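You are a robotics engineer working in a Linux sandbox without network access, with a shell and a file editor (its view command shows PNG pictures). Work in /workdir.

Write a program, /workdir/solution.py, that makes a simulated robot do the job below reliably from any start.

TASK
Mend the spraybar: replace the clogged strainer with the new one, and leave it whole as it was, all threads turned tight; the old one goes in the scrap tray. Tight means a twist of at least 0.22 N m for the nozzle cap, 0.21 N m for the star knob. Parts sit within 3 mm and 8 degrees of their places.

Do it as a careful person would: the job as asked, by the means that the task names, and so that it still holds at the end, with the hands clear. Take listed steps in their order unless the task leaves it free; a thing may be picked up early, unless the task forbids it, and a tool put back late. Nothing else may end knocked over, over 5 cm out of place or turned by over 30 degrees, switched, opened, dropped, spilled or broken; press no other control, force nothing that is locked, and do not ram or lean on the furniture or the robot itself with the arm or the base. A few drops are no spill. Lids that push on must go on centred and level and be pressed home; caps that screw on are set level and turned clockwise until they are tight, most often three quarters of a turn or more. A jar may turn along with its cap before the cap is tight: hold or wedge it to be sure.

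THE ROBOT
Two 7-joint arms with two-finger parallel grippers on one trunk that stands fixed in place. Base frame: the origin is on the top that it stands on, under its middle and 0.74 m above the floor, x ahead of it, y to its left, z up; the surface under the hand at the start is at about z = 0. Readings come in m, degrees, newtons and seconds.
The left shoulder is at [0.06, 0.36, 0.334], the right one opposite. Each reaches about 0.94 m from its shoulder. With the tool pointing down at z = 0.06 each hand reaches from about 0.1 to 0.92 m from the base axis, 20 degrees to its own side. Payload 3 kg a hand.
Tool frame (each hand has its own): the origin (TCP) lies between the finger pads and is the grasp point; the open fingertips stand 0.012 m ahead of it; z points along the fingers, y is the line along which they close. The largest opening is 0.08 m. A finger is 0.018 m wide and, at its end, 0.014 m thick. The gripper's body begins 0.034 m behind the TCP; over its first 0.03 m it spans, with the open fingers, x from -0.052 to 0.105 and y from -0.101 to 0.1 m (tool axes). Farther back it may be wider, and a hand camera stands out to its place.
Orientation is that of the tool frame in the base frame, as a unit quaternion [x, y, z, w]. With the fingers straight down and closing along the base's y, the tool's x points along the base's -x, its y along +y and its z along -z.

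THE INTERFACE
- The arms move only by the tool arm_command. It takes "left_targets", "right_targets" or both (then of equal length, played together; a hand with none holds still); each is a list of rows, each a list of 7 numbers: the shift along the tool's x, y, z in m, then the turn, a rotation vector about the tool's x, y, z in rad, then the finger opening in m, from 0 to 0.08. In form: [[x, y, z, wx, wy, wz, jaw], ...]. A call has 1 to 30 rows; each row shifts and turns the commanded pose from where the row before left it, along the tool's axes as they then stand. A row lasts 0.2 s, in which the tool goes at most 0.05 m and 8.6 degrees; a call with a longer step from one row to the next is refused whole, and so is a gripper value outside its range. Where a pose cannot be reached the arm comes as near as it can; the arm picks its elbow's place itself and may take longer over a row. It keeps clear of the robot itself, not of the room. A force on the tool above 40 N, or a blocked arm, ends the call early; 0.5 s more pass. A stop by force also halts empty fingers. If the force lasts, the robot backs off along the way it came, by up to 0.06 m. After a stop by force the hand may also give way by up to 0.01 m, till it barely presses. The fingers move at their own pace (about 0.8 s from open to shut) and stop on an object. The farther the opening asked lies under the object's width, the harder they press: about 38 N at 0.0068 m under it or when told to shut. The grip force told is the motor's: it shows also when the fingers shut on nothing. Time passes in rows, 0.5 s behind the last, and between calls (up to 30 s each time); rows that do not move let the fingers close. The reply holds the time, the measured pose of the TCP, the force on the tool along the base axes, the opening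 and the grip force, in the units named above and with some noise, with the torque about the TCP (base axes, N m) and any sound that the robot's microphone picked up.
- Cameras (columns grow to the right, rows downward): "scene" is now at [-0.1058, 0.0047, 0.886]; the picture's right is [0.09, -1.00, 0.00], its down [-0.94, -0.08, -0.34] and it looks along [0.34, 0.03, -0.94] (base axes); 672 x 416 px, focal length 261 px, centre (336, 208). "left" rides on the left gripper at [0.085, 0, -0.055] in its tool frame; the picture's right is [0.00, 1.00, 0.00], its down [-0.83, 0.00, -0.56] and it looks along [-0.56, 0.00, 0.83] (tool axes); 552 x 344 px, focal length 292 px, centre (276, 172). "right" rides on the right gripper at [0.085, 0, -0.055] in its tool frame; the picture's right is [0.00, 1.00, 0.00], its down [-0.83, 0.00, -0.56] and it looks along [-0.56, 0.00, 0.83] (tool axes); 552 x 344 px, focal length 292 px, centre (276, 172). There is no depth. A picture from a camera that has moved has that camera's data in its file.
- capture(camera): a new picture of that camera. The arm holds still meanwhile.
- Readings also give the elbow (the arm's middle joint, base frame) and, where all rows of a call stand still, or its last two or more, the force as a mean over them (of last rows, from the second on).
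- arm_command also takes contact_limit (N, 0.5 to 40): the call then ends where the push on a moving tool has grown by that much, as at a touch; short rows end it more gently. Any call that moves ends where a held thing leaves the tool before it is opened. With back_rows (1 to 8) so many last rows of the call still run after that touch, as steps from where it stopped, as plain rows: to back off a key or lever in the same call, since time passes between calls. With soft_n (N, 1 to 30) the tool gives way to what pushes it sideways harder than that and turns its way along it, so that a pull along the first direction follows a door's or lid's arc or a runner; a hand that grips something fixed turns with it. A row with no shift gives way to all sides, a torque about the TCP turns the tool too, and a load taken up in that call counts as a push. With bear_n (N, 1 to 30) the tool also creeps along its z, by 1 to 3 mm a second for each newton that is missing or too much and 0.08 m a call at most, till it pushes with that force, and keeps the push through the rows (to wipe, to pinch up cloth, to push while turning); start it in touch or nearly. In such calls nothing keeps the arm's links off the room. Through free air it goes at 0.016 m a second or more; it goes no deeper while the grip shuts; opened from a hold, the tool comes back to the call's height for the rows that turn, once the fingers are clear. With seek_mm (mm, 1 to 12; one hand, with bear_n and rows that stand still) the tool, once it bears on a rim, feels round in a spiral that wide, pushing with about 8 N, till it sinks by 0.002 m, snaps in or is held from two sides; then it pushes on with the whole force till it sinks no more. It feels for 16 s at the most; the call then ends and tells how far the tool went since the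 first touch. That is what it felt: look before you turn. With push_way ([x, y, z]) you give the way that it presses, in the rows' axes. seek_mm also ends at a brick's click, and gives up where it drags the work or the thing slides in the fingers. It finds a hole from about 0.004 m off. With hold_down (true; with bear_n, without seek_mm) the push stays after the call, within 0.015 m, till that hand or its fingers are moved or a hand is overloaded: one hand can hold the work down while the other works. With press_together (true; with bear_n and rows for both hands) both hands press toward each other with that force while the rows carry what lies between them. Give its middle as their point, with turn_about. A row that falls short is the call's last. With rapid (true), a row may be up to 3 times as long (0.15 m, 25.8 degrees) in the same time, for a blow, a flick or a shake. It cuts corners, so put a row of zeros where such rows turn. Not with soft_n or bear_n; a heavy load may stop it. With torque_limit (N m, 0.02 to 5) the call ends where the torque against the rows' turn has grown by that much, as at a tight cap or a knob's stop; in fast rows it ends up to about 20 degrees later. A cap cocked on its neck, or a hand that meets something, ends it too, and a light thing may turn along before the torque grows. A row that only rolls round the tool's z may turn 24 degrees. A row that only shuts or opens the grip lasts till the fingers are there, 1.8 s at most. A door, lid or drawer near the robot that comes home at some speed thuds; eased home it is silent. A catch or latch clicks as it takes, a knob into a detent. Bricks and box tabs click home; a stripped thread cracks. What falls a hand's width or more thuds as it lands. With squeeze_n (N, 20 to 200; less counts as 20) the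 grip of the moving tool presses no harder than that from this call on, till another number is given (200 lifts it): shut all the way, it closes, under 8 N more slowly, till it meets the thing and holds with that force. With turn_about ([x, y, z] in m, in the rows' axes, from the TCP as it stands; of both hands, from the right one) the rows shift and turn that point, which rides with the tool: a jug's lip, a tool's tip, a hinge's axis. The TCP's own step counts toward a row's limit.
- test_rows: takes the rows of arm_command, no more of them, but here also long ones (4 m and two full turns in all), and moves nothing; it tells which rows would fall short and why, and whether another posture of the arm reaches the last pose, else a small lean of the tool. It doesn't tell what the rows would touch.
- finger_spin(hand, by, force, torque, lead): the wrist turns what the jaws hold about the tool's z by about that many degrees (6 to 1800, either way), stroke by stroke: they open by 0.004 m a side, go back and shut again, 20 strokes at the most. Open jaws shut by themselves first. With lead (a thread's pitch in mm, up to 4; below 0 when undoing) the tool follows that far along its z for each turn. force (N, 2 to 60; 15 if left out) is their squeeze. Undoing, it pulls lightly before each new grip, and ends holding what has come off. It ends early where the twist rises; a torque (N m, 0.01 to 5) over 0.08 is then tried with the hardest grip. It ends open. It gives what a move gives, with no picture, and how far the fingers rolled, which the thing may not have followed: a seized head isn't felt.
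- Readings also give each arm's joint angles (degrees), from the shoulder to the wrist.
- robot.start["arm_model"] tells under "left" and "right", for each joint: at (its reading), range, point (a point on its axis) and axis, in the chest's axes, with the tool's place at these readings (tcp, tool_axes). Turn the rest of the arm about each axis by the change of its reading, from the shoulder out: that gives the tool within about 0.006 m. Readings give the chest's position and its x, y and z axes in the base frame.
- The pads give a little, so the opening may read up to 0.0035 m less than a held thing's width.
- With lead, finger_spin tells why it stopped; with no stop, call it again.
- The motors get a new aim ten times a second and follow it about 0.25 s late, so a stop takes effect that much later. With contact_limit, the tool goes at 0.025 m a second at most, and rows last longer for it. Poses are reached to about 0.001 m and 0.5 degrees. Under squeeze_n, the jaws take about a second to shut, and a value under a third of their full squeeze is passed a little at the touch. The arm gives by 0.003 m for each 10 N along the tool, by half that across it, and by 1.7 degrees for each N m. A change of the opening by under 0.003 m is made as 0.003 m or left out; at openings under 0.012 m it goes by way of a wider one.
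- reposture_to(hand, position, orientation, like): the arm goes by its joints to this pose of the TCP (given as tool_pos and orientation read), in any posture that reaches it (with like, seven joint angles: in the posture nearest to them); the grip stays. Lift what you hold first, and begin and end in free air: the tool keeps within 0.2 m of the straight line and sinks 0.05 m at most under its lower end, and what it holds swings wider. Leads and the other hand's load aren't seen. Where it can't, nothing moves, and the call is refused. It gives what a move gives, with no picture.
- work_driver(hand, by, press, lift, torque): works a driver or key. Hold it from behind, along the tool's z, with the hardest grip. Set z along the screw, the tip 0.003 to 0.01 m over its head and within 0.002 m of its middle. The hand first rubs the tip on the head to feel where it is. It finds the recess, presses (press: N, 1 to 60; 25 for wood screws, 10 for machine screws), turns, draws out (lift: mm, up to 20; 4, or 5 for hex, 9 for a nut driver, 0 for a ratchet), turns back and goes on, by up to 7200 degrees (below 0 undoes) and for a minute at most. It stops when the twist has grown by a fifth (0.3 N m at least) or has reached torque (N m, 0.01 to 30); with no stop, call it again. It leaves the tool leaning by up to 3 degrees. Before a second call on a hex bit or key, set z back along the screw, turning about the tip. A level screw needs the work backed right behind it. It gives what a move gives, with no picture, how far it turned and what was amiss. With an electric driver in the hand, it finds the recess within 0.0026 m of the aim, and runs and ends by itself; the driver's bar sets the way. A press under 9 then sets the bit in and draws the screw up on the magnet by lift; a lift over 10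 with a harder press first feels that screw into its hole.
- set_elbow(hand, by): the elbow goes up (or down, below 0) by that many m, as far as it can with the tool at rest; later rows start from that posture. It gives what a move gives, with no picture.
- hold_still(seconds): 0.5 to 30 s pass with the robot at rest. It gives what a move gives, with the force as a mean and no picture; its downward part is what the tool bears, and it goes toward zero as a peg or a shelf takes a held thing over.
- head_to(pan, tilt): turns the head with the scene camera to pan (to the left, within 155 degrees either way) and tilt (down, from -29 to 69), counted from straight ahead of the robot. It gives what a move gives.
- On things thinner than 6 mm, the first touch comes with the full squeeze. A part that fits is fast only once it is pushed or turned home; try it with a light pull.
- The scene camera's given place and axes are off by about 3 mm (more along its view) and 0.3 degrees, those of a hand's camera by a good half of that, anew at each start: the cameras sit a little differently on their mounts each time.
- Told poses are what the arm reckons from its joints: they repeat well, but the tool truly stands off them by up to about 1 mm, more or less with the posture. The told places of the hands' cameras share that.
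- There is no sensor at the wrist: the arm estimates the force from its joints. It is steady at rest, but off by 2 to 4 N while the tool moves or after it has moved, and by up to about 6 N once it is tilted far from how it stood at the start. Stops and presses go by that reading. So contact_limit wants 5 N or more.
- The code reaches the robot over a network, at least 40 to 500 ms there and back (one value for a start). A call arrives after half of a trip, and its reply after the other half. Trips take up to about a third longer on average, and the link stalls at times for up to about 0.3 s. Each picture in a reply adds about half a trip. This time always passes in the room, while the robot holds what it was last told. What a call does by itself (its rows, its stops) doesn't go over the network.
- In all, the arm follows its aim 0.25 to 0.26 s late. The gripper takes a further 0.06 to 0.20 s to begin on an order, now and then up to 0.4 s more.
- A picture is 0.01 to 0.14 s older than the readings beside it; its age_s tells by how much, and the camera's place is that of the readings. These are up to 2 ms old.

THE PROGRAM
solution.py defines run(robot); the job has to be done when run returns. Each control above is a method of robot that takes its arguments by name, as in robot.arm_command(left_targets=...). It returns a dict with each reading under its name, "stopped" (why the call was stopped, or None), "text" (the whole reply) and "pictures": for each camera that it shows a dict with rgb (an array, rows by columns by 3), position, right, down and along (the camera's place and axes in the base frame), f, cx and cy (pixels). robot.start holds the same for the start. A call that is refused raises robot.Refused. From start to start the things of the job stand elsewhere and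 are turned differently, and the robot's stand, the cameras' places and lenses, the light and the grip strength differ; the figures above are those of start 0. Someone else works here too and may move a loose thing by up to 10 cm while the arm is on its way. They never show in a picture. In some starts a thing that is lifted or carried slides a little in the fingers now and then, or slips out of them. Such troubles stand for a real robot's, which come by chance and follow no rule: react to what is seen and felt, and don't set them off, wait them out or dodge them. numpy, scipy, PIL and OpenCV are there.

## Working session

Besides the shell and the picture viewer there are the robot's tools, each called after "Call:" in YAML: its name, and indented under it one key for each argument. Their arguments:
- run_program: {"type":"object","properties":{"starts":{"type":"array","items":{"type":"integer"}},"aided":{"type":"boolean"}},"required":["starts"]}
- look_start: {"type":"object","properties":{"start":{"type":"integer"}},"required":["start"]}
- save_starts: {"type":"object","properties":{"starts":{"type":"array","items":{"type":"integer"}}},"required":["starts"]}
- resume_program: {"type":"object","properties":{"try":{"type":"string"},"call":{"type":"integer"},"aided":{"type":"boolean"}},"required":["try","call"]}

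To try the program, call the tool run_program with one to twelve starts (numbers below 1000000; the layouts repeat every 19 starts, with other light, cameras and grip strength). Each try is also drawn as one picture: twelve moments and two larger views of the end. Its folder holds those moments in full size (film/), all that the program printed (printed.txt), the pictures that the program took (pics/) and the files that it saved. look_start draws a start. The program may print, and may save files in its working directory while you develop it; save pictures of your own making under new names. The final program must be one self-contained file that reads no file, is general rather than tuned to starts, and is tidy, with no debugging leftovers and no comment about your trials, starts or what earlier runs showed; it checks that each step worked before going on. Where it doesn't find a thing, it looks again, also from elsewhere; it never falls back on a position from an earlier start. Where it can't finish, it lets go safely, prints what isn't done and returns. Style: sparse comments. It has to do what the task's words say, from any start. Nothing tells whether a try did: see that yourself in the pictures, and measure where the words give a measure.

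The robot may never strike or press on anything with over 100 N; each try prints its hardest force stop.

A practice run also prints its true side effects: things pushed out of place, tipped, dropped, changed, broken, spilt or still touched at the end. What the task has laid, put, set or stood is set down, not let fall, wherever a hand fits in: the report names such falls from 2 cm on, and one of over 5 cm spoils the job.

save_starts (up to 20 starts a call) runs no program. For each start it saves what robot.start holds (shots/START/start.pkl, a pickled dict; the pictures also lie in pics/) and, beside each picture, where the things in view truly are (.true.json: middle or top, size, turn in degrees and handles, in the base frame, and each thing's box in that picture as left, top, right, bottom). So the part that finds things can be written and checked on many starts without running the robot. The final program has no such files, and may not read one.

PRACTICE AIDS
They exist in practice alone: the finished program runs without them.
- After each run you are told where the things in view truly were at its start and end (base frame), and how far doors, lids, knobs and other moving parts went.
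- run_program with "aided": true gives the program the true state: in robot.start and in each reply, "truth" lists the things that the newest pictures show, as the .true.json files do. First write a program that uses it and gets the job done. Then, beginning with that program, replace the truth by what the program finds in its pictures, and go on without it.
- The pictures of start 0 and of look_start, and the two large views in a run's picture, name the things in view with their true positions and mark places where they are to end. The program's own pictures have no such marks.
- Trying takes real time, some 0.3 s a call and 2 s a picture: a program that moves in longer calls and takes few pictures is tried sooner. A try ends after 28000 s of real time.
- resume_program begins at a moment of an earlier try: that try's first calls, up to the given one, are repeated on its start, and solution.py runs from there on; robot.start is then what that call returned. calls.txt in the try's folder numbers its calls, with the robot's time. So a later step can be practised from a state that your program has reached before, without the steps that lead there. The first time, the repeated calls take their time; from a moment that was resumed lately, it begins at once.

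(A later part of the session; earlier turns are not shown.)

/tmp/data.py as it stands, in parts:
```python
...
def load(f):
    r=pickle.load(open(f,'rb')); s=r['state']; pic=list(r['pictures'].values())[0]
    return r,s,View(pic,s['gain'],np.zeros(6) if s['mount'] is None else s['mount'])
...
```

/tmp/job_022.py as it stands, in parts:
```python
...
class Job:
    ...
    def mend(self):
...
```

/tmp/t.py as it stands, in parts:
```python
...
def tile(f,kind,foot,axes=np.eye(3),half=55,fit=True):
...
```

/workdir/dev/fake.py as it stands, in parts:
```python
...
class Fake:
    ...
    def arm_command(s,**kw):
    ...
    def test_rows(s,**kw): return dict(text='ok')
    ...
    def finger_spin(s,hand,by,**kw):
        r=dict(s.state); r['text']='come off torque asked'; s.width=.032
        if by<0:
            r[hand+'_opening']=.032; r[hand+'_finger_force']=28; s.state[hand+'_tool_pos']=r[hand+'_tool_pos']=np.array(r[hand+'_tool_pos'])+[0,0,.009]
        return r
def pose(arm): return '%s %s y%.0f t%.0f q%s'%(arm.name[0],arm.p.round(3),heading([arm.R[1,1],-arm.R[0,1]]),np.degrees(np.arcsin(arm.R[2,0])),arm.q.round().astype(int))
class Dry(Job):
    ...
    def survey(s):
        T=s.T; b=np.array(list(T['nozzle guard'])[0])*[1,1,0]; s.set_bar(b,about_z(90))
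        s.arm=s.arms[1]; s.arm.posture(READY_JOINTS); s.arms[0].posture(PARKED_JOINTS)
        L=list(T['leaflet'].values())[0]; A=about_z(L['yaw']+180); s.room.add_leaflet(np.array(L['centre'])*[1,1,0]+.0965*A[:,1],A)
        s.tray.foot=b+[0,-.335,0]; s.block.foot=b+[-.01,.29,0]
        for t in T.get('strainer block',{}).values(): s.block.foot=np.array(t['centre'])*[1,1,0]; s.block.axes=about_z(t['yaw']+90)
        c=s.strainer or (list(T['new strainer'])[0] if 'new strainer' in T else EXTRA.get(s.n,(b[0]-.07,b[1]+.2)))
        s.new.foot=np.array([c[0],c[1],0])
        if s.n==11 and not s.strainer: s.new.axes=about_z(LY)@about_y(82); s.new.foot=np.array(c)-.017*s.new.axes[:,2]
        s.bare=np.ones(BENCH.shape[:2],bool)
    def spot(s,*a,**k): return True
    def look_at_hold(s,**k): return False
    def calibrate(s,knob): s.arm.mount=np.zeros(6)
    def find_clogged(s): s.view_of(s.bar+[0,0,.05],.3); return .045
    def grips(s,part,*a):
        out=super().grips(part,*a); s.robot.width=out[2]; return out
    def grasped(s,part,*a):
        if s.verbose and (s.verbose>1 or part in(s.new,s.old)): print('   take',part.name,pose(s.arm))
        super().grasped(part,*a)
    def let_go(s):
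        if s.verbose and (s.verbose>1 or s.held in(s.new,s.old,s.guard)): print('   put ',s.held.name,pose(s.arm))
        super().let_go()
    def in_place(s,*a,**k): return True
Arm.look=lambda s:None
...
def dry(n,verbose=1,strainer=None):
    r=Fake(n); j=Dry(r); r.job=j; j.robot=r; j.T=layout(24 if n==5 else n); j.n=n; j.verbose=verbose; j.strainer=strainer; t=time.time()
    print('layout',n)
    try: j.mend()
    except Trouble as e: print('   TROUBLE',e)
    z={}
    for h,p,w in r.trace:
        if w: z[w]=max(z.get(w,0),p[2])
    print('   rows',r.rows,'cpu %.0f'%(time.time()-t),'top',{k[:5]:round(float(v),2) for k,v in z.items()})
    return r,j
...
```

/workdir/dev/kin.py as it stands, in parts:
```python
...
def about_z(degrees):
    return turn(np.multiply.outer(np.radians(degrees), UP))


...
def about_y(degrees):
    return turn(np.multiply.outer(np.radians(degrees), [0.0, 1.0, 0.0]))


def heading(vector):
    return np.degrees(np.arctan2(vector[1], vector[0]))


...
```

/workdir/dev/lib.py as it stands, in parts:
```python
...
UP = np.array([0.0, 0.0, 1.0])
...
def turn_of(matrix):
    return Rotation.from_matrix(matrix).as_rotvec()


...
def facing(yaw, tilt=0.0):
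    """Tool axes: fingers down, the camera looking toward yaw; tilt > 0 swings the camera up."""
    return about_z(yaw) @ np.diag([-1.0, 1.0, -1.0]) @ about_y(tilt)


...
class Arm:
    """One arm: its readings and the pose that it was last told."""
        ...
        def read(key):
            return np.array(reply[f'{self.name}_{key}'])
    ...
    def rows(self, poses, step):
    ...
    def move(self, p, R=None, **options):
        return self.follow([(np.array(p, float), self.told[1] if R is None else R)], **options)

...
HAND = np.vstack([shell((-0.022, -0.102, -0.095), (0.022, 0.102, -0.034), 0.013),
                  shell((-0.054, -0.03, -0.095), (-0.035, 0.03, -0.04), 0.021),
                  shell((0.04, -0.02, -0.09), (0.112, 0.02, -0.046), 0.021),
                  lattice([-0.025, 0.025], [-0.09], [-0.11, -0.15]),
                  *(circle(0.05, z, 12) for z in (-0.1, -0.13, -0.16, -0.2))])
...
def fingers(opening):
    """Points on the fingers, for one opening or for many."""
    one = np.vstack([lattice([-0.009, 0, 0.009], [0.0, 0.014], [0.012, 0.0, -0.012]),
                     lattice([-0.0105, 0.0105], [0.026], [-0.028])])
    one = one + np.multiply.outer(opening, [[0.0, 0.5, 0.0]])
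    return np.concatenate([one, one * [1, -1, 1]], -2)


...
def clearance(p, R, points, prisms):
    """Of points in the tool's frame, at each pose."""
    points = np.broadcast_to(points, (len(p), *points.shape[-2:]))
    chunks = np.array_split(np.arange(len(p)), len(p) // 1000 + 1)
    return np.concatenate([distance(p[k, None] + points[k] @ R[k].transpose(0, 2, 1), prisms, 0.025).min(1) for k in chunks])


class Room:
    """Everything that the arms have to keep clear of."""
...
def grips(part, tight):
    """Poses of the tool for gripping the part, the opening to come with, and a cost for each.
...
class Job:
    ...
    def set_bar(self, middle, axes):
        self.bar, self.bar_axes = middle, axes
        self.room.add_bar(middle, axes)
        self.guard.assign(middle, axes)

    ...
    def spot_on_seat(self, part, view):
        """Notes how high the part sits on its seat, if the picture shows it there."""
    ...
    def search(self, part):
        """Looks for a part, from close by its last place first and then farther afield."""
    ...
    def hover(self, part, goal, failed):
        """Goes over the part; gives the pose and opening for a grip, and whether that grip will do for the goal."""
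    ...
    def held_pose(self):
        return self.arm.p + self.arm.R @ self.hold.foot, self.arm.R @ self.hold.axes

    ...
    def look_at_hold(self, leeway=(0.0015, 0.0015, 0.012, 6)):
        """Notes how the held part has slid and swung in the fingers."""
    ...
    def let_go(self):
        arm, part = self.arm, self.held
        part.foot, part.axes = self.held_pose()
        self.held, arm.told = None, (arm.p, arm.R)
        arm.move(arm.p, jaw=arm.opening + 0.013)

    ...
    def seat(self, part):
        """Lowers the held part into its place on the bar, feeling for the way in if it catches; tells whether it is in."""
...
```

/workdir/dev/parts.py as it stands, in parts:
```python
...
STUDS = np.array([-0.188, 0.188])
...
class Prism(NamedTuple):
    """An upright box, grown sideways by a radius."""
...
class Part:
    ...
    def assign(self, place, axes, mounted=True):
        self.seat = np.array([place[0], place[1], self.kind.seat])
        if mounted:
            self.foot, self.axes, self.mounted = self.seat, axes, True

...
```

```bash
cd /workdir/dev; cat > log.py <<'E'


import pickle, sys, time, traceback, os, re
np.set_printoptions(precision=4, suppress=True, linewidth=250)
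_LOG = open('log.txt', 'w')
_print = print
def print(*a, **kw):
    _print(*a, **kw)
    if 'file' not in kw: _log('PRINT', *a)
_S = dict(job=None, calls=0, drop=None, keep=True)
_TRUE = {'right knob': 'star knob', 'left knob': 'star knob', 'guard': 'nozzle guard', 'cap': 'nozzle cap', 'tip': 'brass tip',
         'clogged strainer': 'clogged strainer', 'new strainer': 'new strainer', 'tray': 'scrap tray', 'block': 'strainer block'}
def _log(*a):
    print('[%d %4.0f]' % (_S['calls'], max(arm.reply['t'] for arm in _S['job'].arms)), *a, file=_LOG, flush=True)
def _truth(part, middle):
    c = [t for t in _S.get('truth') or [] if t['name'] == _TRUE[part.name] and 'centre' in t]
    return min(c, key=lambda t: np.linalg.norm(t['centre'] - middle), default=None)
def _cmp(part, foot, axes):
    m = foot + axes[:, 2] * part.kind.height / 2; t = _truth(part, m)
    lean = '%.0f' % np.degrees(np.arccos(np.clip(axes[2, 2], -1, 1)))
    return 'lean ' + lean if t is None else 'err %s lean %s/%s' % (((t['centre'] - m) * 1e3).round(1), lean, t['tilt'])
class _Robot:
    def __init__(self, robot): self._r = robot; self.start = robot.start; self.Refused = robot.Refused
    def __getattr__(self, name):
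        def call(**kw):
            job = _S['job']
            if name == 'arm_command' and _S['drop'] is not None and job.held and sys._getframe(2).f_code.co_name == 'go':
                key = job.arm.name + '_targets'; rows = kw[key]
                if len(rows) > 5:
                    k = max(2, int(_S['drop'] * len(rows))); _S['drop'] = None
                    self._r.arm_command(**{key: rows[:k] + [[0.0] * 6 + [job.arm.opening + 0.01]] * 2}); _S['calls'] += 1
                    r = self._r.arm_command(**{key: [[0.0] * 7]}); _S['calls'] += 1
                    _log('DROPPED', job.held.name, np.array(r[job.arm.name + '_tool_pos']))
                    return dict(r, stopped='dropped')
            r = getattr(self._r, name)(**kw); _S['calls'] += 1
            if name == 'capture':
                arm = job.arms[kw['camera'] == 'left']; _S['truth'] = r.get('truth')
                why = sys._getframe(2).f_code.co_name
                r['state'] = dict(p=arm.p, R=arm.R, opening=arm.opening, gain=arm.gain, mount=arm.mount, held=job.held and job.held.name, hold=job.hold and tuple(job.hold),
                                  parts={q.name: (q.foot, q.axes, q.mounted, q.seat) for q in job.room.parts}, bar=(job.bar, job.bar_axes))
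                pickle.dump(r, open('s%03d_%s.pkl' % (_S['calls'], why), 'wb'))
            elif name == 'test_rows':
                if 'fall short' in r['text']: _log('   ? test', r['text'][r['text'].find('('):][:110])
            else:
                odd = [l[:90] for l in r['text'].split('\n') if not l.startswith(('t:', 'left_', 'right_', 'chest', 'head pan', 'left joints', 'right joints', 'stops so far', 'hardest press', 'strokes'))]
                if name == 'finger_spin': _log('   spin', kw['by'], 'z %.4f -> %.4f' % (job.arm.p[2], r[kw['hand'] + '_tool_pos'][2]), odd)
                elif odd and not (sys._getframe(3).f_code.co_name == 'lower' and 'as much as was asked' in odd[0] and len(odd) == 1):
                    _log('   !', sys._getframe(2).f_code.co_name, sys._getframe(3).f_code.co_name, odd)
            return r
        return call
def _wrap(name, after):
    inner = getattr(Job, name)
    def outer(self, *a, **kw):
        out = inner(self, *a, **kw); after(self, out, *a, **kw); return out
    outer.__name__ = name
    setattr(Job, name, outer)
def _pose(arm): return '%s %s yaw %.0f tilt %.0f roll %.0f' % (arm.name[0], arm.p.round(3), heading([arm.R[1, 1], -arm.R[0, 1]]), np.degrees(np.arcsin(arm.R[2, 0])), np.degrees(np.arcsin(arm.R[2, 1])))
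_wrap('spot', lambda s, out, part, views, within=0: (out or part not in (s.tray, s.block)) and _log('spot', part.name, out, *((part.foot.round(3), _cmp(part, part.foot, part.axes) if len(views) == 1 else '') if out else ())))
_wrap('spot_on_seat', lambda s, out, part, view: _log('on seat', part.name, out, *(('dz %.1f' % ((part.foot[2] - part.seat[2]) * 1e3), _cmp(part, part.foot, part.axes)) if out else ())))
_wrap('look_at_hold', lambda s, out, *a: _log('hold', s.held.name, _pose(s.arm), 'op %.4f dz %.1f' % (s.arm.opening, (s.hold.foot[2] - s.held.kind.grip) * 1e3), _cmp(s.held, *s.held_pose())))
_wrap('calibrate', lambda s, out, knob: _log('calibrated', s.arm.name, s.arm.mount is not None and (s.arm.mount[:3] * 1e3).round(1), knob.seat))
_wrap('hover', lambda s, out, part, *a: _log('hover', part.name, out and (_pose(s.arm), 'jaw %.3f' % out[2], out[3])))
_wrap('lower', lambda s, out, part, *a: abs(out) > 0.002 and _log('lowered', part.name, 'short by %.1f' % (out * 1e3)))
_wrap('seat', lambda s, out, part: out or _log('SEAT FAILED', part.name))
_wrap('tighten', lambda s, out, part: _log('tight', part.name, out))
def _state(job):
    P = lambda x: None if x is None else tuple(x)
    return dict(parts=[{k: (v.name if k == 'finder' and v else v) for k, v in q.__dict__.items() if k in ('foot', 'axes', 'mounted', 'seat', 'finder')} for q in job.room.parts],
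                things={k: [tuple(p) for p in v] for k, v in job.room.things.items()}, bar=job.bar, bar_axes=job.bar_axes, bare=job.bare, arm=job.arm and job.arm.name,
                arms=[(a.gain, a.mount, a.jaw) for a in job.arms], calls=_S['calls'])
def _restore(job, st):
    arm = {a.name: a for a in job.arms}
    for q, d in zip(job.room.parts, st['parts']): q.__dict__.update(d); q.finder = arm.get(d['finder'])
    job.room.things = {k: [Prism(*p) for p in v] for k, v in st['things'].items()}
    job.bar, job.bar_axes, job.bare, job.arm = st['bar'], st['bar_axes'], st['bare'], arm[st['arm']]
    for a, (a.gain, a.mount, a.jaw) in zip(job.arms, st['arms']): pass
    _S['calls'] = st['calls']
_steps = Job.steps
def _dev_steps(job):
    steps, first = _steps(job), 0
    if RESUME:
        _restore(job, pickle.load(open('/workdir/runs/%s/step%d.st' % RESUME, 'rb'))); first = RESUME[1]
    def do(k, name, f):
        pickle.dump(_state(job), open('step%d.st' % k, 'wb')); _log('== STEP', k, name)
        if DROP and job.rng.random() < DROP.get(k, 0): _S['drop'] = job.rng.uniform(0.15, 0.95)
        f(); _S['drop'] = None
    return PLAN(job, [(name, partial(do, k, name, f)) for k, (name, f) in enumerate(steps)][first:])
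Job.steps = _dev_steps
RESUME, DROP, PLAN = None, None, lambda job, steps: steps
_run = run
def run(robot):
    init = Job.__init__
    def keep(self, r):
        _S['job'] = self; init(self, r); self.rng = np.random.default_rng(int(abs(np.sum(r.start['pictures']['scene']['position'])) * 1e6) if 'scene' in r.start['pictures'] else 0)
    Job.__init__ = keep
    t = time.process_time()
    try: _run(_Robot(robot))
    except Exception as e: traceback.print_exc(file=_LOG); print('CRASH', repr(e))
    _log('cpu %.0f s' % (time.process_time() - t))
E
cat > build.sh <<'E'
cd /workdir/dev && cat kin.py view.py arm.py parts.py find.py room.py grip.py job.py > lib.py && cp lib.py ../solution.py
[ "$1" = final ] || cat log.py $1 >> ../solution.py
python -m pyflakes lib.py 2>/dev/null; python -c "import lib"
E
python - <<'E'
s=open('fake.py').read()
s=s.replace("s.set_bar(b,about_z(90))","s.set_bar(b,about_z(90)); [k.assign(b+[0,x,0],s.bar_axes) for k,x in zip(s.knobs,STUDS)]")
s=s.replace("def look_at_hold(s,**k): return False","def look_at_hold(s,*a): return False\n    def spot_on_seat(s,part,view): part.foot=part.seat; return True")
s=s.replace("""    def grips(s,part,*a):
        out=super().grips(part,*a); s.robot.width=out[2]; return out
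""","""    def hover(s,part,*a):
        s.robot.width=part.kind.width; return super().hover(part,*a)
""")
s=s.replace("""        r=dict(s.state); r['text']='come off torque asked'; s.width=.032
""","""        r=dict(s.state); r['text']='come off torque asked'; s.width=.032
        if by>0: s.state[hand+'_tool_pos']=r[hand+'_tool_pos']=np.array(r[hand+'_tool_pos'])-[0,0,.007]
""")
s=s.replace("""    try: j.mend()
""","""    try:
        for name,f in j.steps(): f()
""")
s=s.replace("'%s %s y%.0f t%.0f q%s'%(arm.name[0],arm.p.round(3),heading([arm.R[1,1],-arm.R[0,1]]),np.degrees(np.arcsin(arm.R[2,0])),","'%s %s y%.0f t%.0f r%.0f q%s'%(arm.name[0],arm.p.round(3),heading([arm.R[1,1],-arm.R[0,1]]),np.degrees(np.arcsin(arm.R[2,0])),np.degrees(np.arcsin(arm.R[2,1])),")
s=s.replace("s.held in(s.new,s.old,s.guard)","s.held in(s.new,)").replace("part in(s.new,s.old)","part in(s.new,)")
s=s.replace("""        super().let_go()
""","""        part=s.held; super().let_go()
        if not part.kind.length:
            sl=np.degrees(np.arcsin(min(1,part.axes[2,2]))); sl=min(part.kind.slopes,key=lambda x:abs(x-sl))
            if sl!=90 or part.axes[2,2]<.9999: part.axes=about_z(heading(part.axes[:,2]))@about_y(90-sl)
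""")
open('fake.py','w').write(s)
E
sh build.sh; export OMP_NUM_THREADS=1; (python fake.py 1 0 1 2 3 4 5 6 7 8 9 > /tmp/o1 2>&1 & python fake.py 1 10 11 12 13 14 15 16 17 18 > /tmp/o2 2>&1; wait); cat /tmp/o1 /tmp/o2 | cut -c1-200
```

```text
layout 0
   take new strainer r [0.206 0.363 0.037] y180 t-27 r0 q[  67   64   10   64   19   63 -118]
   put  new strainer r [ 0.26  -0.016  0.035] y-90 t-27 r-0 q[  68   23   -4  138  -14   45 -194]
   take new strainer r [ 0.262 -0.021  0.035] y-15 t15 r0 q[ 44  18  14 150  31  19  42]
   put  new strainer r [0.212 0.045 0.084] y0 t15 r0 q[ 59  13   8 145  24  31  45]
   rows 992 cpu 11 top {'right': 0.14, 'left ': 0.14, 'guard': 0.25, 'cap': 0.14, 'tip': 0.12, 'clogg': 0.16, 'new s': 0.14}
layout 1
   take new strainer r [0.238 0.431 0.037] y150 t-15 r0 q[ 72  77   6  39   9  61 -81]
   put  new strainer r [0.312 0.145 0.084] y-180 t-15 r0 q[  55   28    6  118   15   42 -132]
   rows 809 cpu 9 top {'right': 0.14, 'left ': 0.14, 'guard': 0.3, 'cap': 0.14, 'tip': 0.12, 'clogg': 0.15, 'new s': 0.16}
layout 2
   take new strainer r [0.267 0.467 0.037] y60 t-21 r0 q[79 77 -4 45 -4 39 21]
   put  new strainer r [0.479 0.242 0.035] y-60 t-21 r0 q[ 75  67 -27  61   7  66 118]
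   take new strainer r [0.481 0.242 0.035] y75 t15 r0 q[ 57  68  -2  51  -3  75 -17]
   put  new strainer r [0.312 0.145 0.084] y0 t15 r0 q[ 55  28   6 118  15  42  48]
   rows 898 cpu 10 top {'right': 0.14, 'left ': 0.14, 'guard': 0.3, 'cap': 0.14, 'tip': 0.12, 'clogg': 0.15, 'new s': 0.13}
layout 3
   take new strainer r [0.109 0.194 0.034] y-25 t15 r0 q[ 70  32  14 126  22  19  86]
   put  new strainer r [ 0.321 -0.079  0.032] y35 t15 r0 q[ 45  18   2 148   5  29   7]
   take new strainer r [ 0.32  -0.08   0.035] y-135 t0 r0 q[  47   16    0  157    0    7 -178]
   put  new strainer r [0.21  0.095 0.085] y180 t0 r-0 q[  72   16    0  141    0   23 -108]
   rows 929 cpu 13 top {'right': 0.14, 'left ': 0.14, 'guard': 0.3, 'cap': 0.14, 'tip': 0.12, 'clogg': 0.16, 'new s': 0.13}
layout 4
   take new strainer r [0.21  0.078 0.038] y15 t-0 r0 q[ 71  22   0 143   0  15  56]
   put  new strainer r [0.31  0.145 0.085] y-0 t0 r0 q[ 64  26   0 124   0  30  64]
   rows 734 cpu 7 top {'right': 0.14, 'left ': 0.14, 'guard': 0.14, 'cap': 0.14, 'tip': 0.12, 'clogg': 0.15, 'new s': 0.13}
layout 5
   take new strainer r [0.19  0.309 0.037] y127 t-15 r23 q[ 65  52  10  85  23  54 -66]
   put  new strainer r [ 0.381 -0.128  0.036] y97 t-16 r0 q[  -1   22   38  154   51    1 -113]
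   take new strainer r [ 0.379 -0.122  0.035] y75 t-15 r0 q[ -2  24  39 158  30 -10 -72]
   put  new strainer r [0.212 0.095 0.084] y180 t-15 r-0 q[  61   18    8  137   21   33 -130]
   rows 936 cpu 12 top {'right': 0.14, 'left ': 0.14, 'guard': 0.25, 'cap': 0.14, 'tip': 0.12, 'clogg': 0.16, 'new s': 0.23}
layout 6
   take new strainer r [0.244 0.282 0.037] y15 t-8 r0 q[ 79  44  -4 101  -8  31  67]
   put  new strainer r [0.309 0.145 0.084] y0 t-8 r0 q[ 70  25  -6 126 -11  25  75]
   rows 825 cpu 11 top {'right': 0.14, 'left ': 0.14, 'guard': 0.14, 'cap': 0.14, 'tip': 0.12, 'clogg': 0.15, 'new s': 0.14}
layout 7
   take new strainer r [0.333 0.275 0.038] y165 t0 r-0 q[ 67  48   0  91   0  41 -98]
   put  new strainer r [0.26  0.145 0.085] y-180 t0 r0 q[  68   23    0  128    0   28 -112]
   rows 832 cpu 8 top {'right': 0.14, 'left ': 0.14, 'guard': 0.14, 'cap': 0.14, 'tip': 0.12, 'clogg': 0.16, 'new s': 0.13}
layout 8
   take new strainer r [0.37  0.382 0.037] y0 t-8 r0 q[70 74 -3 43 -5 60 72]
   put  new strainer r [0.309 0.195 0.084] y-0 t-8 r0 q[ 71  31  -5 116 -10  30  76]
   rows 709 cpu 7 top {'right': 0.14, 'left ': 0.14, 'guard': 0.14, 'cap': 0.14, 'tip': 0.12, 'clogg': 0.14, 'new s': 0.14}
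layout 9
   take new strainer l [0.321 0.233 0.037] y-180 t-27 r-0 q[  19   13    4  157   16   36 -172]
   put  new strainer l [0.383 0.202 0.035] y-150 t-27 r-0 q[  11   18    9  148   31   36 -159]
   take new strainer r [0.38  0.2   0.036] y-150 t-0 r-0 q[  60   42    0  104    0   34 -150]
   put  new strainer r [0.26  0.145 0.085] y180 t-0 r-0 q[  68   23    0  128    0   28 -112]
   rows 858 cpu 11 top {'right': 0.14, 'left ': 0.14, 'guard': 0.18, 'cap': 0.14, 'tip': 0.12, 'clogg': 0.16, 'new s': 0.13}
layout 10
   TROUBLE no hand fits at the new strainer
   rows 379 cpu 7 top {'right': 0.13, 'left ': 0.13, 'guard': 0.14, 'cap': 0.14, 'tip': 0.12, 'clogg': 0.16}
layout 11
   take new strainer l [0.253 0.362 0.017] y25 t45 r-0 q[-10  19   2 160  15  46   1]
   put  new strainer l [ 0.38  -0.165  0.036] y85 t-36 r-0 q[  68   54   -5   79  -14   79 -205]
   take new strainer r [ 0.38  -0.16   0.036] y81 t0 r0 q[ 32  16   0 158   0   6 -49]
   put  new strainer r [0.26  0.145 0.085] y0 t-0 r-0 q[ 69  23   0 128   0  28  69]
   rows 1000 cpu 14 top {'right': 0.14, 'left ': 0.14, 'guard': 0.3, 'cap': 0.14, 'tip': 0.14, 'clogg': 0.16, 'new s': 0.28}
layout 12
   take new strainer r [0.271 0.108 0.037] y-0 t8 r0 q[ 59  28   5 130  11  26  54]
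   put  new strainer r [0.211 0.095 0.084] y-0 t8 r0 q[ 65  17   5 139  13  27  59]
   rows 822 cpu 10 top {'right': 0.14, 'left ': 0.14, 'guard': 0.27, 'cap': 0.14, 'tip': 0.12, 'clogg': 0.16, 'new s': 0.13}
layout 13
   take new strainer l [0.35  0.386 0.037] y-90 t-27 r-0 q[ -26   11   16  163   64   26 -163]
   put  new strainer l [0.383 0.082 0.035] y-150 t-27 r0 q[  22   23   13  140   35   35 -147]
   take new strainer r [0.38  0.08  0.035] y-150 t0 r0 q[  54   30    0  127    0   23 -156]
   put  new strainer r [0.31  0.195 0.085] y-180 t0 r0 q[  66   31    0  114    0   35 -114]
   rows 812 cpu 8 top {'right': 0.14, 'left ': 0.14, 'guard': 0.14, 'cap': 0.14, 'tip': 0.12, 'clogg': 0.14, 'new s': 0.13}
layout 14
   take new strainer r [0.112 0.249 0.035] y115 t-35 r-0 q[ 44  49  41 126  21 -13 -69]
   put  new strainer r [0.41  0.301 0.033] y-5 t-35 r-0 q[ 82  59 -20  81 -29  37 100]
   take new strainer r [0.42  0.3   0.036] y0 t0 r0 q[61 60  0 70  0 51 61]
   put  new strainer r [0.21  0.045 0.085] y-0 t0 r0 q[ 70  11   0 150   0  19  70]
   rows 906 cpu 10 top {'right': 0.14, 'left ': 0.14, 'guard': 0.14, 'cap': 0.14, 'tip': 0.12, 'clogg': 0.16, 'new s': 0.14}
layout 15
   take new strainer r [0.403 0.206 0.037] y-165 t-0 r0 q[  59   44    0   99    0   37 -136]
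   put  new strainer r [0.31  0.195 0.085] y-180 t-0 r0 q[  66   31    0  114    0   35 -114]
   rows 880 cpu 7 top {'right': 0.14, 'left ': 0.14, 'guard': 0.14, 'cap': 0.14, 'tip': 0.12, 'clogg': 0.14, 'new s': 0.13}
layout 16
   take new strainer r [0.197 0.191 0.037] y-0 t-8 r-0 q[ 83  33  -6 123 -11  23  88]
   put  new strainer r [0.259 0.045 0.084] y-0 t-8 r-0 q[ 72  13  -9 148 -19  16  82]
   rows 805 cpu 11 top {'right': 0.14, 'left ': 0.14, 'guard': 0.23, 'cap': 0.14, 'tip': 0.12, 'clogg': 0.16, 'new s': 0.16}
layout 17
   take new strainer l [0.365 0.01  0.037] y15 t25 r0 q[ 33  26  10 132  27  38  34]
   put  new strainer l [ 0.383 -0.079  0.035] y15 t25 r0 q[ 39  35  10 117  24  43  43]
   take new strainer l [ 0.383 -0.079  0.035] y15 t25 r0 q[ 39  35  10 117  24  43  43]
   put  new strainer l [ 0.383 -0.079  0.035] y15 t25 r0 q[ 39  35  10 117  24  43  43]
   take new strainer l [ 0.383 -0.079  0.035] y15 t25 r0 q[ 39  35  10 117  24  43  43]
   put  new strainer l [ 0.383 -0.079  0.035] y15 t25 r-0 q[ 39  35  10 117  24  43  43]
   take new strainer l [ 0.383 -0.079  0.035] y15 t25 r0 q[ 39  35  10 117  24  43  43]
   put  new strainer l [ 0.383 -0.079  0.035] y15 t25 r-0 q[ 39  35  10 117  24  43  43]
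   take new strainer l [ 0.383 -0.079  0.035] y15 t25 r0 q[ 39  35  10 117  24  43  43]
   put  new strainer l [ 0.383 -0.079  0.035] y15 t25 r0 q[ 39  35  10 117  24  43  43]
   take new strainer l [ 0.383 -0.079  0.035] y15 t25 r0 q[ 39  35  10 117  24  43  43]
   put  new strainer l [ 0.383 -0.079  0.035] y15 t25 r0 q[ 39  35  10 117  24  43  43]
   take new strainer l [ 0.383 -0.079  0.035] y15 t25 r0 q[ 39  35  10 117  24  43  43]
   put  new strainer l [ 0.383 -0.079  0.035] y15 t25 r0 q[ 39  35  10 117  24  43  43]
   take new strainer l [ 0.383 -0.079  0.035] y15 t25 r0 q[ 39  35  10 117  24  43  43]
   put  new strainer l [ 0.383 -0.079  0.035] y15 t25 r0 q[ 39  35  10 117  24  43  43]
   take new strainer l [ 0.383 -0.079  0.035] y15 t25 r-0 q[ 39  35  10 117  24  43  43]
   put  new strainer l [ 0.383 -0.079  0.035] y15 t25 r0 q[ 39  35  10 117  24  43  43]
   TROUBLE could not bring the new strainer to its place
   rows 695 cpu 12 top {'right': 0.13, 'left ': 0.13, 'guard': 0.14, 'cap': 0.14, 'tip': 0.12, 'clogg': 0.16, 'new s': 0.05}
layout 18
   take new strainer l [0.154 0.494 0.035] y75 t45 r-0 q[-63  12   1 166  12  47   1]
   put  new strainer l [ 0.401 -0.145  0.033] y-75 t45 r-0 q[ 62  66  -3  58  -8  99 -14]
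   take new strainer r [ 0.4   -0.14   0.036] y-150 t0 r-0 q[  33   18    0  153    0    9 -177]
   put  new strainer r [0.26  0.245 0.085] y180 t-0 r-0 q[  72   35    0  107    0   38 -108]
   rows 1012 cpu 12 top {'right': 0.14, 'left ': 0.14, 'guard': 0.14, 'cap': 0.14, 'tip': 0.14, 'clogg': 0.14, 'new s': 0.16}
```

```bash
cd /workdir/dev; grep -n "^12[5-9]\|^13[0-1]" ../runs/022_start4/calls.txt | cut -c1-150; cat > /tmp/probe.py <<'E'

def run(robot):
    arm = Arm(robot, 'right'); room = Room([arm, Arm(robot, 'left')]); S = np.array([0.31, 0.288, 0.0])
    np.set_printoptions(precision=1, suppress=True, linewidth=200)
    arm.move(np.r_[arm.p[:2], 0.2], jaw=0.0, squeeze_n=20)
    arm.move([0.38, 0.1, 0.22]); arm.move([0.38, 0.3, 0.2], facing(30))
    # controller's keep-out
    hub = np.array([0.06, 0.36, 0.037])
    for tilt in (0, -25, 25, 45):
        out = []
        for rel in range(-180, 180, 30):
            R = facing(-35 + rel, tilt); rs = 0.26 - 0.0055 * np.arange(30)
            for fine in range(2):
                P = hub + rs[:, None] * about_z(-35)[:, 0]
                rows = [[float(v) for v in (*(R0.T @ (p - p0)), *turn_of(R0.T @ R1), 0.028)] for (p0, R0), (p, R1) in zip([arm.told, *((p, R) for p in P)], ((p, R) for p in P))]
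                t = robot.test_rows(right_targets=rows)['text']
                m = re.search(r'rows? (\d+)', t) if 'fall short' in t else None
                k = int(m.group(1)) - 1 if m else 29
                if rel == -180 and tilt == 0: _print(t)
                lim = rs[k]
                if k == 0: break
                rs = rs[k - 1] - 0.001 * np.arange(30)
            rs = np.arange(0.26, 0.09, -0.001); P = hub + rs[:, None] * about_z(-35)[:, 0]
            c = clearance(P, np.tile(R, (len(P), 1, 1)), np.vstack([HAND, fingers(0.028)]), room.things['left'] + [room.shoulders[a] for a in room.shoulders if a is not arm])
            out.append('%d:%.0f/%.0f%s' % (rel, lim * 1e3, rs[np.argmax(c <= 0.001)] * 1e3, '' if 'itself' in t or 'robot' in t or 'own' in t else '?'))
        _print('tilt', tilt, ' '.join(out))
    def probe(R, a, b):
        """a, b: the stud's top in the tool's frame, from and to."""
        top = S + 0.106 * UP; pa, pb = top - R @ np.array(a) / 1e3, top - R @ np.array(b) / 1e3
        arm.move(np.r_[pa[:2], 0.09], R, step=0.02, contact_limit=15); 
        if not arm.move(pa, step=0.005, contact_limit=8): r = 'early'
        else: r = 'free' if arm.move(pb, step=0.0025, contact_limit=8) else ''
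        at = arm.R.T @ (top - arm.p) * 1e3
        arm.move(pa, R, step=0.01); arm.move(np.r_[pa[:2], 0.09], step=0.02)
        return '%s%s' % (at, r)
    R = facing(30)
    arm.move([0.38, 0.33, 0.13], R)
    for y in (0, 15, 28, 45, 70, 92):
        _print('-x side', *[probe(R, (-70 if y < 50 else -55, -y, -z), (-25 if y < 40 else -12, -y, -z)) for z in (38, 50, 62)])
    arm.move([0.38, 0.33, 0.14], R); R = facing(210); arm.move([0.38, 0.33, 0.14], facing(120)); arm.move([0.38, 0.33, 0.14], R)
    for y in (45, 92):
        _print('+x side', *[probe(R, (50, y, -z), (12, y, -z)) for z in (38, 50, 62)])
    for x in (45, 65, 95):
        _print('camera side', *[probe(R, (x, 45, -z), (x, 5, -z)) for z in (50, 62)])
    for x in (45, 60, 75, 90, 105):
        _print('camera under', probe(R, (x, 0, -20), (x, 0, -62)))
    arm.move(np.r_[arm.p[:2], 0.2])
E
sh build.sh /tmp/probe.py; python - <<'E'
import sys; sys.path.insert(0,'/workdir/dev')
from lib import *
print(facing(30)[:,0],facing(30)[:,1],facing(210)[:,1])
E
```

```text
125:125 528.7 s arm_command
126:126 529.8 s arm_command
127:127 531.1 s arm_command
128:128 531.3 s capture
129:129 533.2 s test_rows
130:130 535.7 s arm_command
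131:131 535.9 s capture
[-0.8660254 -0.5        0.       ] [-0.5        0.8660254  0.       ] [ 0.5       -0.8660254  0.       ]
```

```bash
cd /workdir/dev; python - <<'E'
s=open('/tmp/probe.py').read()
s=s.replace("arm.move([0.38, 0.3, 0.2], facing(30))","arm.move([0.38, 0.3, 0.2], facing(125))")
s=s.replace("""    R = facing(30)
    arm.move([0.38, 0.33, 0.13], R)""","""    R = facing(210)
    arm.move([0.38, 0.33, 0.14], R)""")
s=s.replace("(-70 if y < 50 else -55, -y, -z), (-25 if y < 40 else -12, -y, -z)","(-70 if y < 50 else -55, y, -z), (-25 if y < 40 else -12, y, -z)")
s=s.replace("R = facing(210); arm.move([0.38, 0.33, 0.14], facing(120))","R = facing(30); arm.move([0.38, 0.33, 0.14], facing(120))")
s=s.replace("(50, y, -z), (12, y, -z)","(50, -y, -z), (12, -y, -z)").replace("(x, 45, -z), (x, 5, -z)","(x, -45, -z), (x, -5, -z)")
open('/tmp/probe.py','w').write(s)
E
sh build.sh /tmp/probe.py
```

```text
(no output)
```

Call:
resume_program:
  try: "022_start4"
  call: 128

```text
start 4: the program ran to its end; ended at 905 s after 278 calls; force stops 0; side effects: none; picture: runs/023_start4/film.png
truly, at the start (base frame, m): new strainer middle [0.21, 0.078, 0.017], turned 91.0 degrees; brass tip middle [0.31, 0.145, 0.09], turned -90.0 degrees; brass tip middle [0.31, 0.055, 0.09], turned -90.0 degrees; brass tip middle [0.31, -0.035, 0.09], turned -90.0 degrees; nozzle guard middle [0.31, 0.1, 0.089], turned -90.0 degrees; star knob middle [0.31, 0.288, 0.105], turned -90.0 degrees; star knob middle [0.31, -0.088, 0.105], turned -90.0 degrees; scrap tray top [0.31, -0.235, 0.004], turned -90.0 degrees; leaflet middle [0.635, 0.126, 0.133], turned -71.0 degrees; strainer block middle [0.3, 0.39, 0.015], turned -90.0 degrees; scrap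 tray middle [0.31, -0.235, 0.014], turned -90.0 degrees
truly, at the end (base frame, m): brass tip middle [0.31, 0.235, 0.09], turned -90.0 degrees; new strainer middle [0.21, 0.078, 0.017], turned 91.0 degrees; brass tip middle [0.31, 0.145, 0.09], turned -90.0 degrees; brass tip middle [0.31, 0.055, 0.09], turned -90.0 degrees; brass tip middle [0.31, -0.035, 0.09], turned -90.0 degrees; nozzle guard middle [0.48, -0.038, 0.007], turned -60.0 degrees; nozzle cap middle [0.31, 0.235, 0.075], turned -90.0 degrees; nozzle cap middle [0.31, 0.145, 0.075], turned -90.0 degrees; nozzle cap middle [0.31, 0.055, 0.075], turned -90.0 degrees; nozzle cap middle [0.31, -0.035, 0.075], turned -90.0 degrees; star knob middle [0.199, 0.201, 0.009], turned 62.0 degrees; star knob middle [0.42, -0.12, 0.009], turned 11.0 degrees; scrap tray top [0.31, -0.235, 0.004], turned -90.0 degrees; strainer block middle [0.3, 0.39, 0.015], turned -90.0 degrees; leaflet middle [0.635, 0.126, 0.133], turned -71.0 degrees
right hand would fall short: row 21, 22, 23, 24, 25, 26, 27, 28, 29, 30 (row 21: the arm would meet the robot's body; short by 0.008 m and 0.0 degrees; no clear posture reaches the last pose from here)
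right hand would fall short: row 1, 2, 3, 4, 5, 6, 7, 8, 9, 10, 11, 12, 13, 14, 15, 16, 17, 18, 19, 20, 21, 22, 23, 24, 25, 26, 27, 28, 29, 30 (row 1: the arm would meet the robot's body; short by 0.004 m and 0.0 degrees; no clear posture reaches the last pose from here)
tilt 0 -180:156/155 -150:156/163 -120:191/196 -90:203/204 -60:194/196 -30:191/201 0:211/214 30:191/201 60:189/196 90:206/204 120:189/196 150:156/163
tilt -25 -180:130/133 -150:134/144 -120:169/182 -90:202/204 -60:212/220 -30:211/218 0:230/241 30:202/218 60:216/220 90:202/204 120:169/182 150:134/144
tilt 25 -180:202/214 -150:210/197 -120:213/220 -90:202/204 -60:172/182 -30:164/180 0:172/184 30:164/180 60:169/182 90:201/204 120:216/220 150:190/192
tilt 45 -180:260/260? -150:238/252 -120:222/229 -90:199/203 -60:156/167 -30:139/152 0:135/148 30:136/152 60:156/167 90:199/203 120:228/229 150:236/252
-x side [-35.7  -0.9 -39.3] [-56.5   0.2 -49.6] [-61.5  -0.6 -61.6]
-x side [-24.   15.2 -38.8]free [-56.5  14.6 -50.9] [-61.2  16.1 -62.1]
-x side [-25.1  27.7 -38.2]free [-32.5  27.4 -50.2] [-32.7  28.4 -61.5]
-x side [-21.2  43.7 -37.8] [-26.4  46.1 -50.4] [-27.5  44.3 -63.4]
-x side [-20.8  70.4 -36.9] [-26.3  70.2 -50.3] [-27.   70.4 -61.9]
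-x side [-19.8  92.  -37.4] [-26.1  91.6 -50.9] [-27.   92.7 -62.1]
+x side [ 21.8 -43.8 -38.1] [ 26.7 -44.9 -50.3] [ 28.6 -45.3 -61.8]
+x side [ 20.5 -92.9 -38.1] [ 26.6 -91.2 -50. ] [ 28.8 -92.  -62.1]
camera side [ 44.2  -7.7 -51.2]free [ 44.8  -7.9 -62.3]
camera side [ 64.2  -4.9 -51. ]free [ 64.2  -4.8 -63.3]free
camera side [ 94.1 -15.2 -52.2] [ 94.9 -15.4 -61.3]
camera under [ 45.6   1.3 -44.4]
camera under [ 60.2  -0.3 -62.4]free
camera under [ 74.9   0.2 -61.5]free
camera under [ 89.8   0.1 -51.3]
camera under [106.7   0.6 -59.7]free
```

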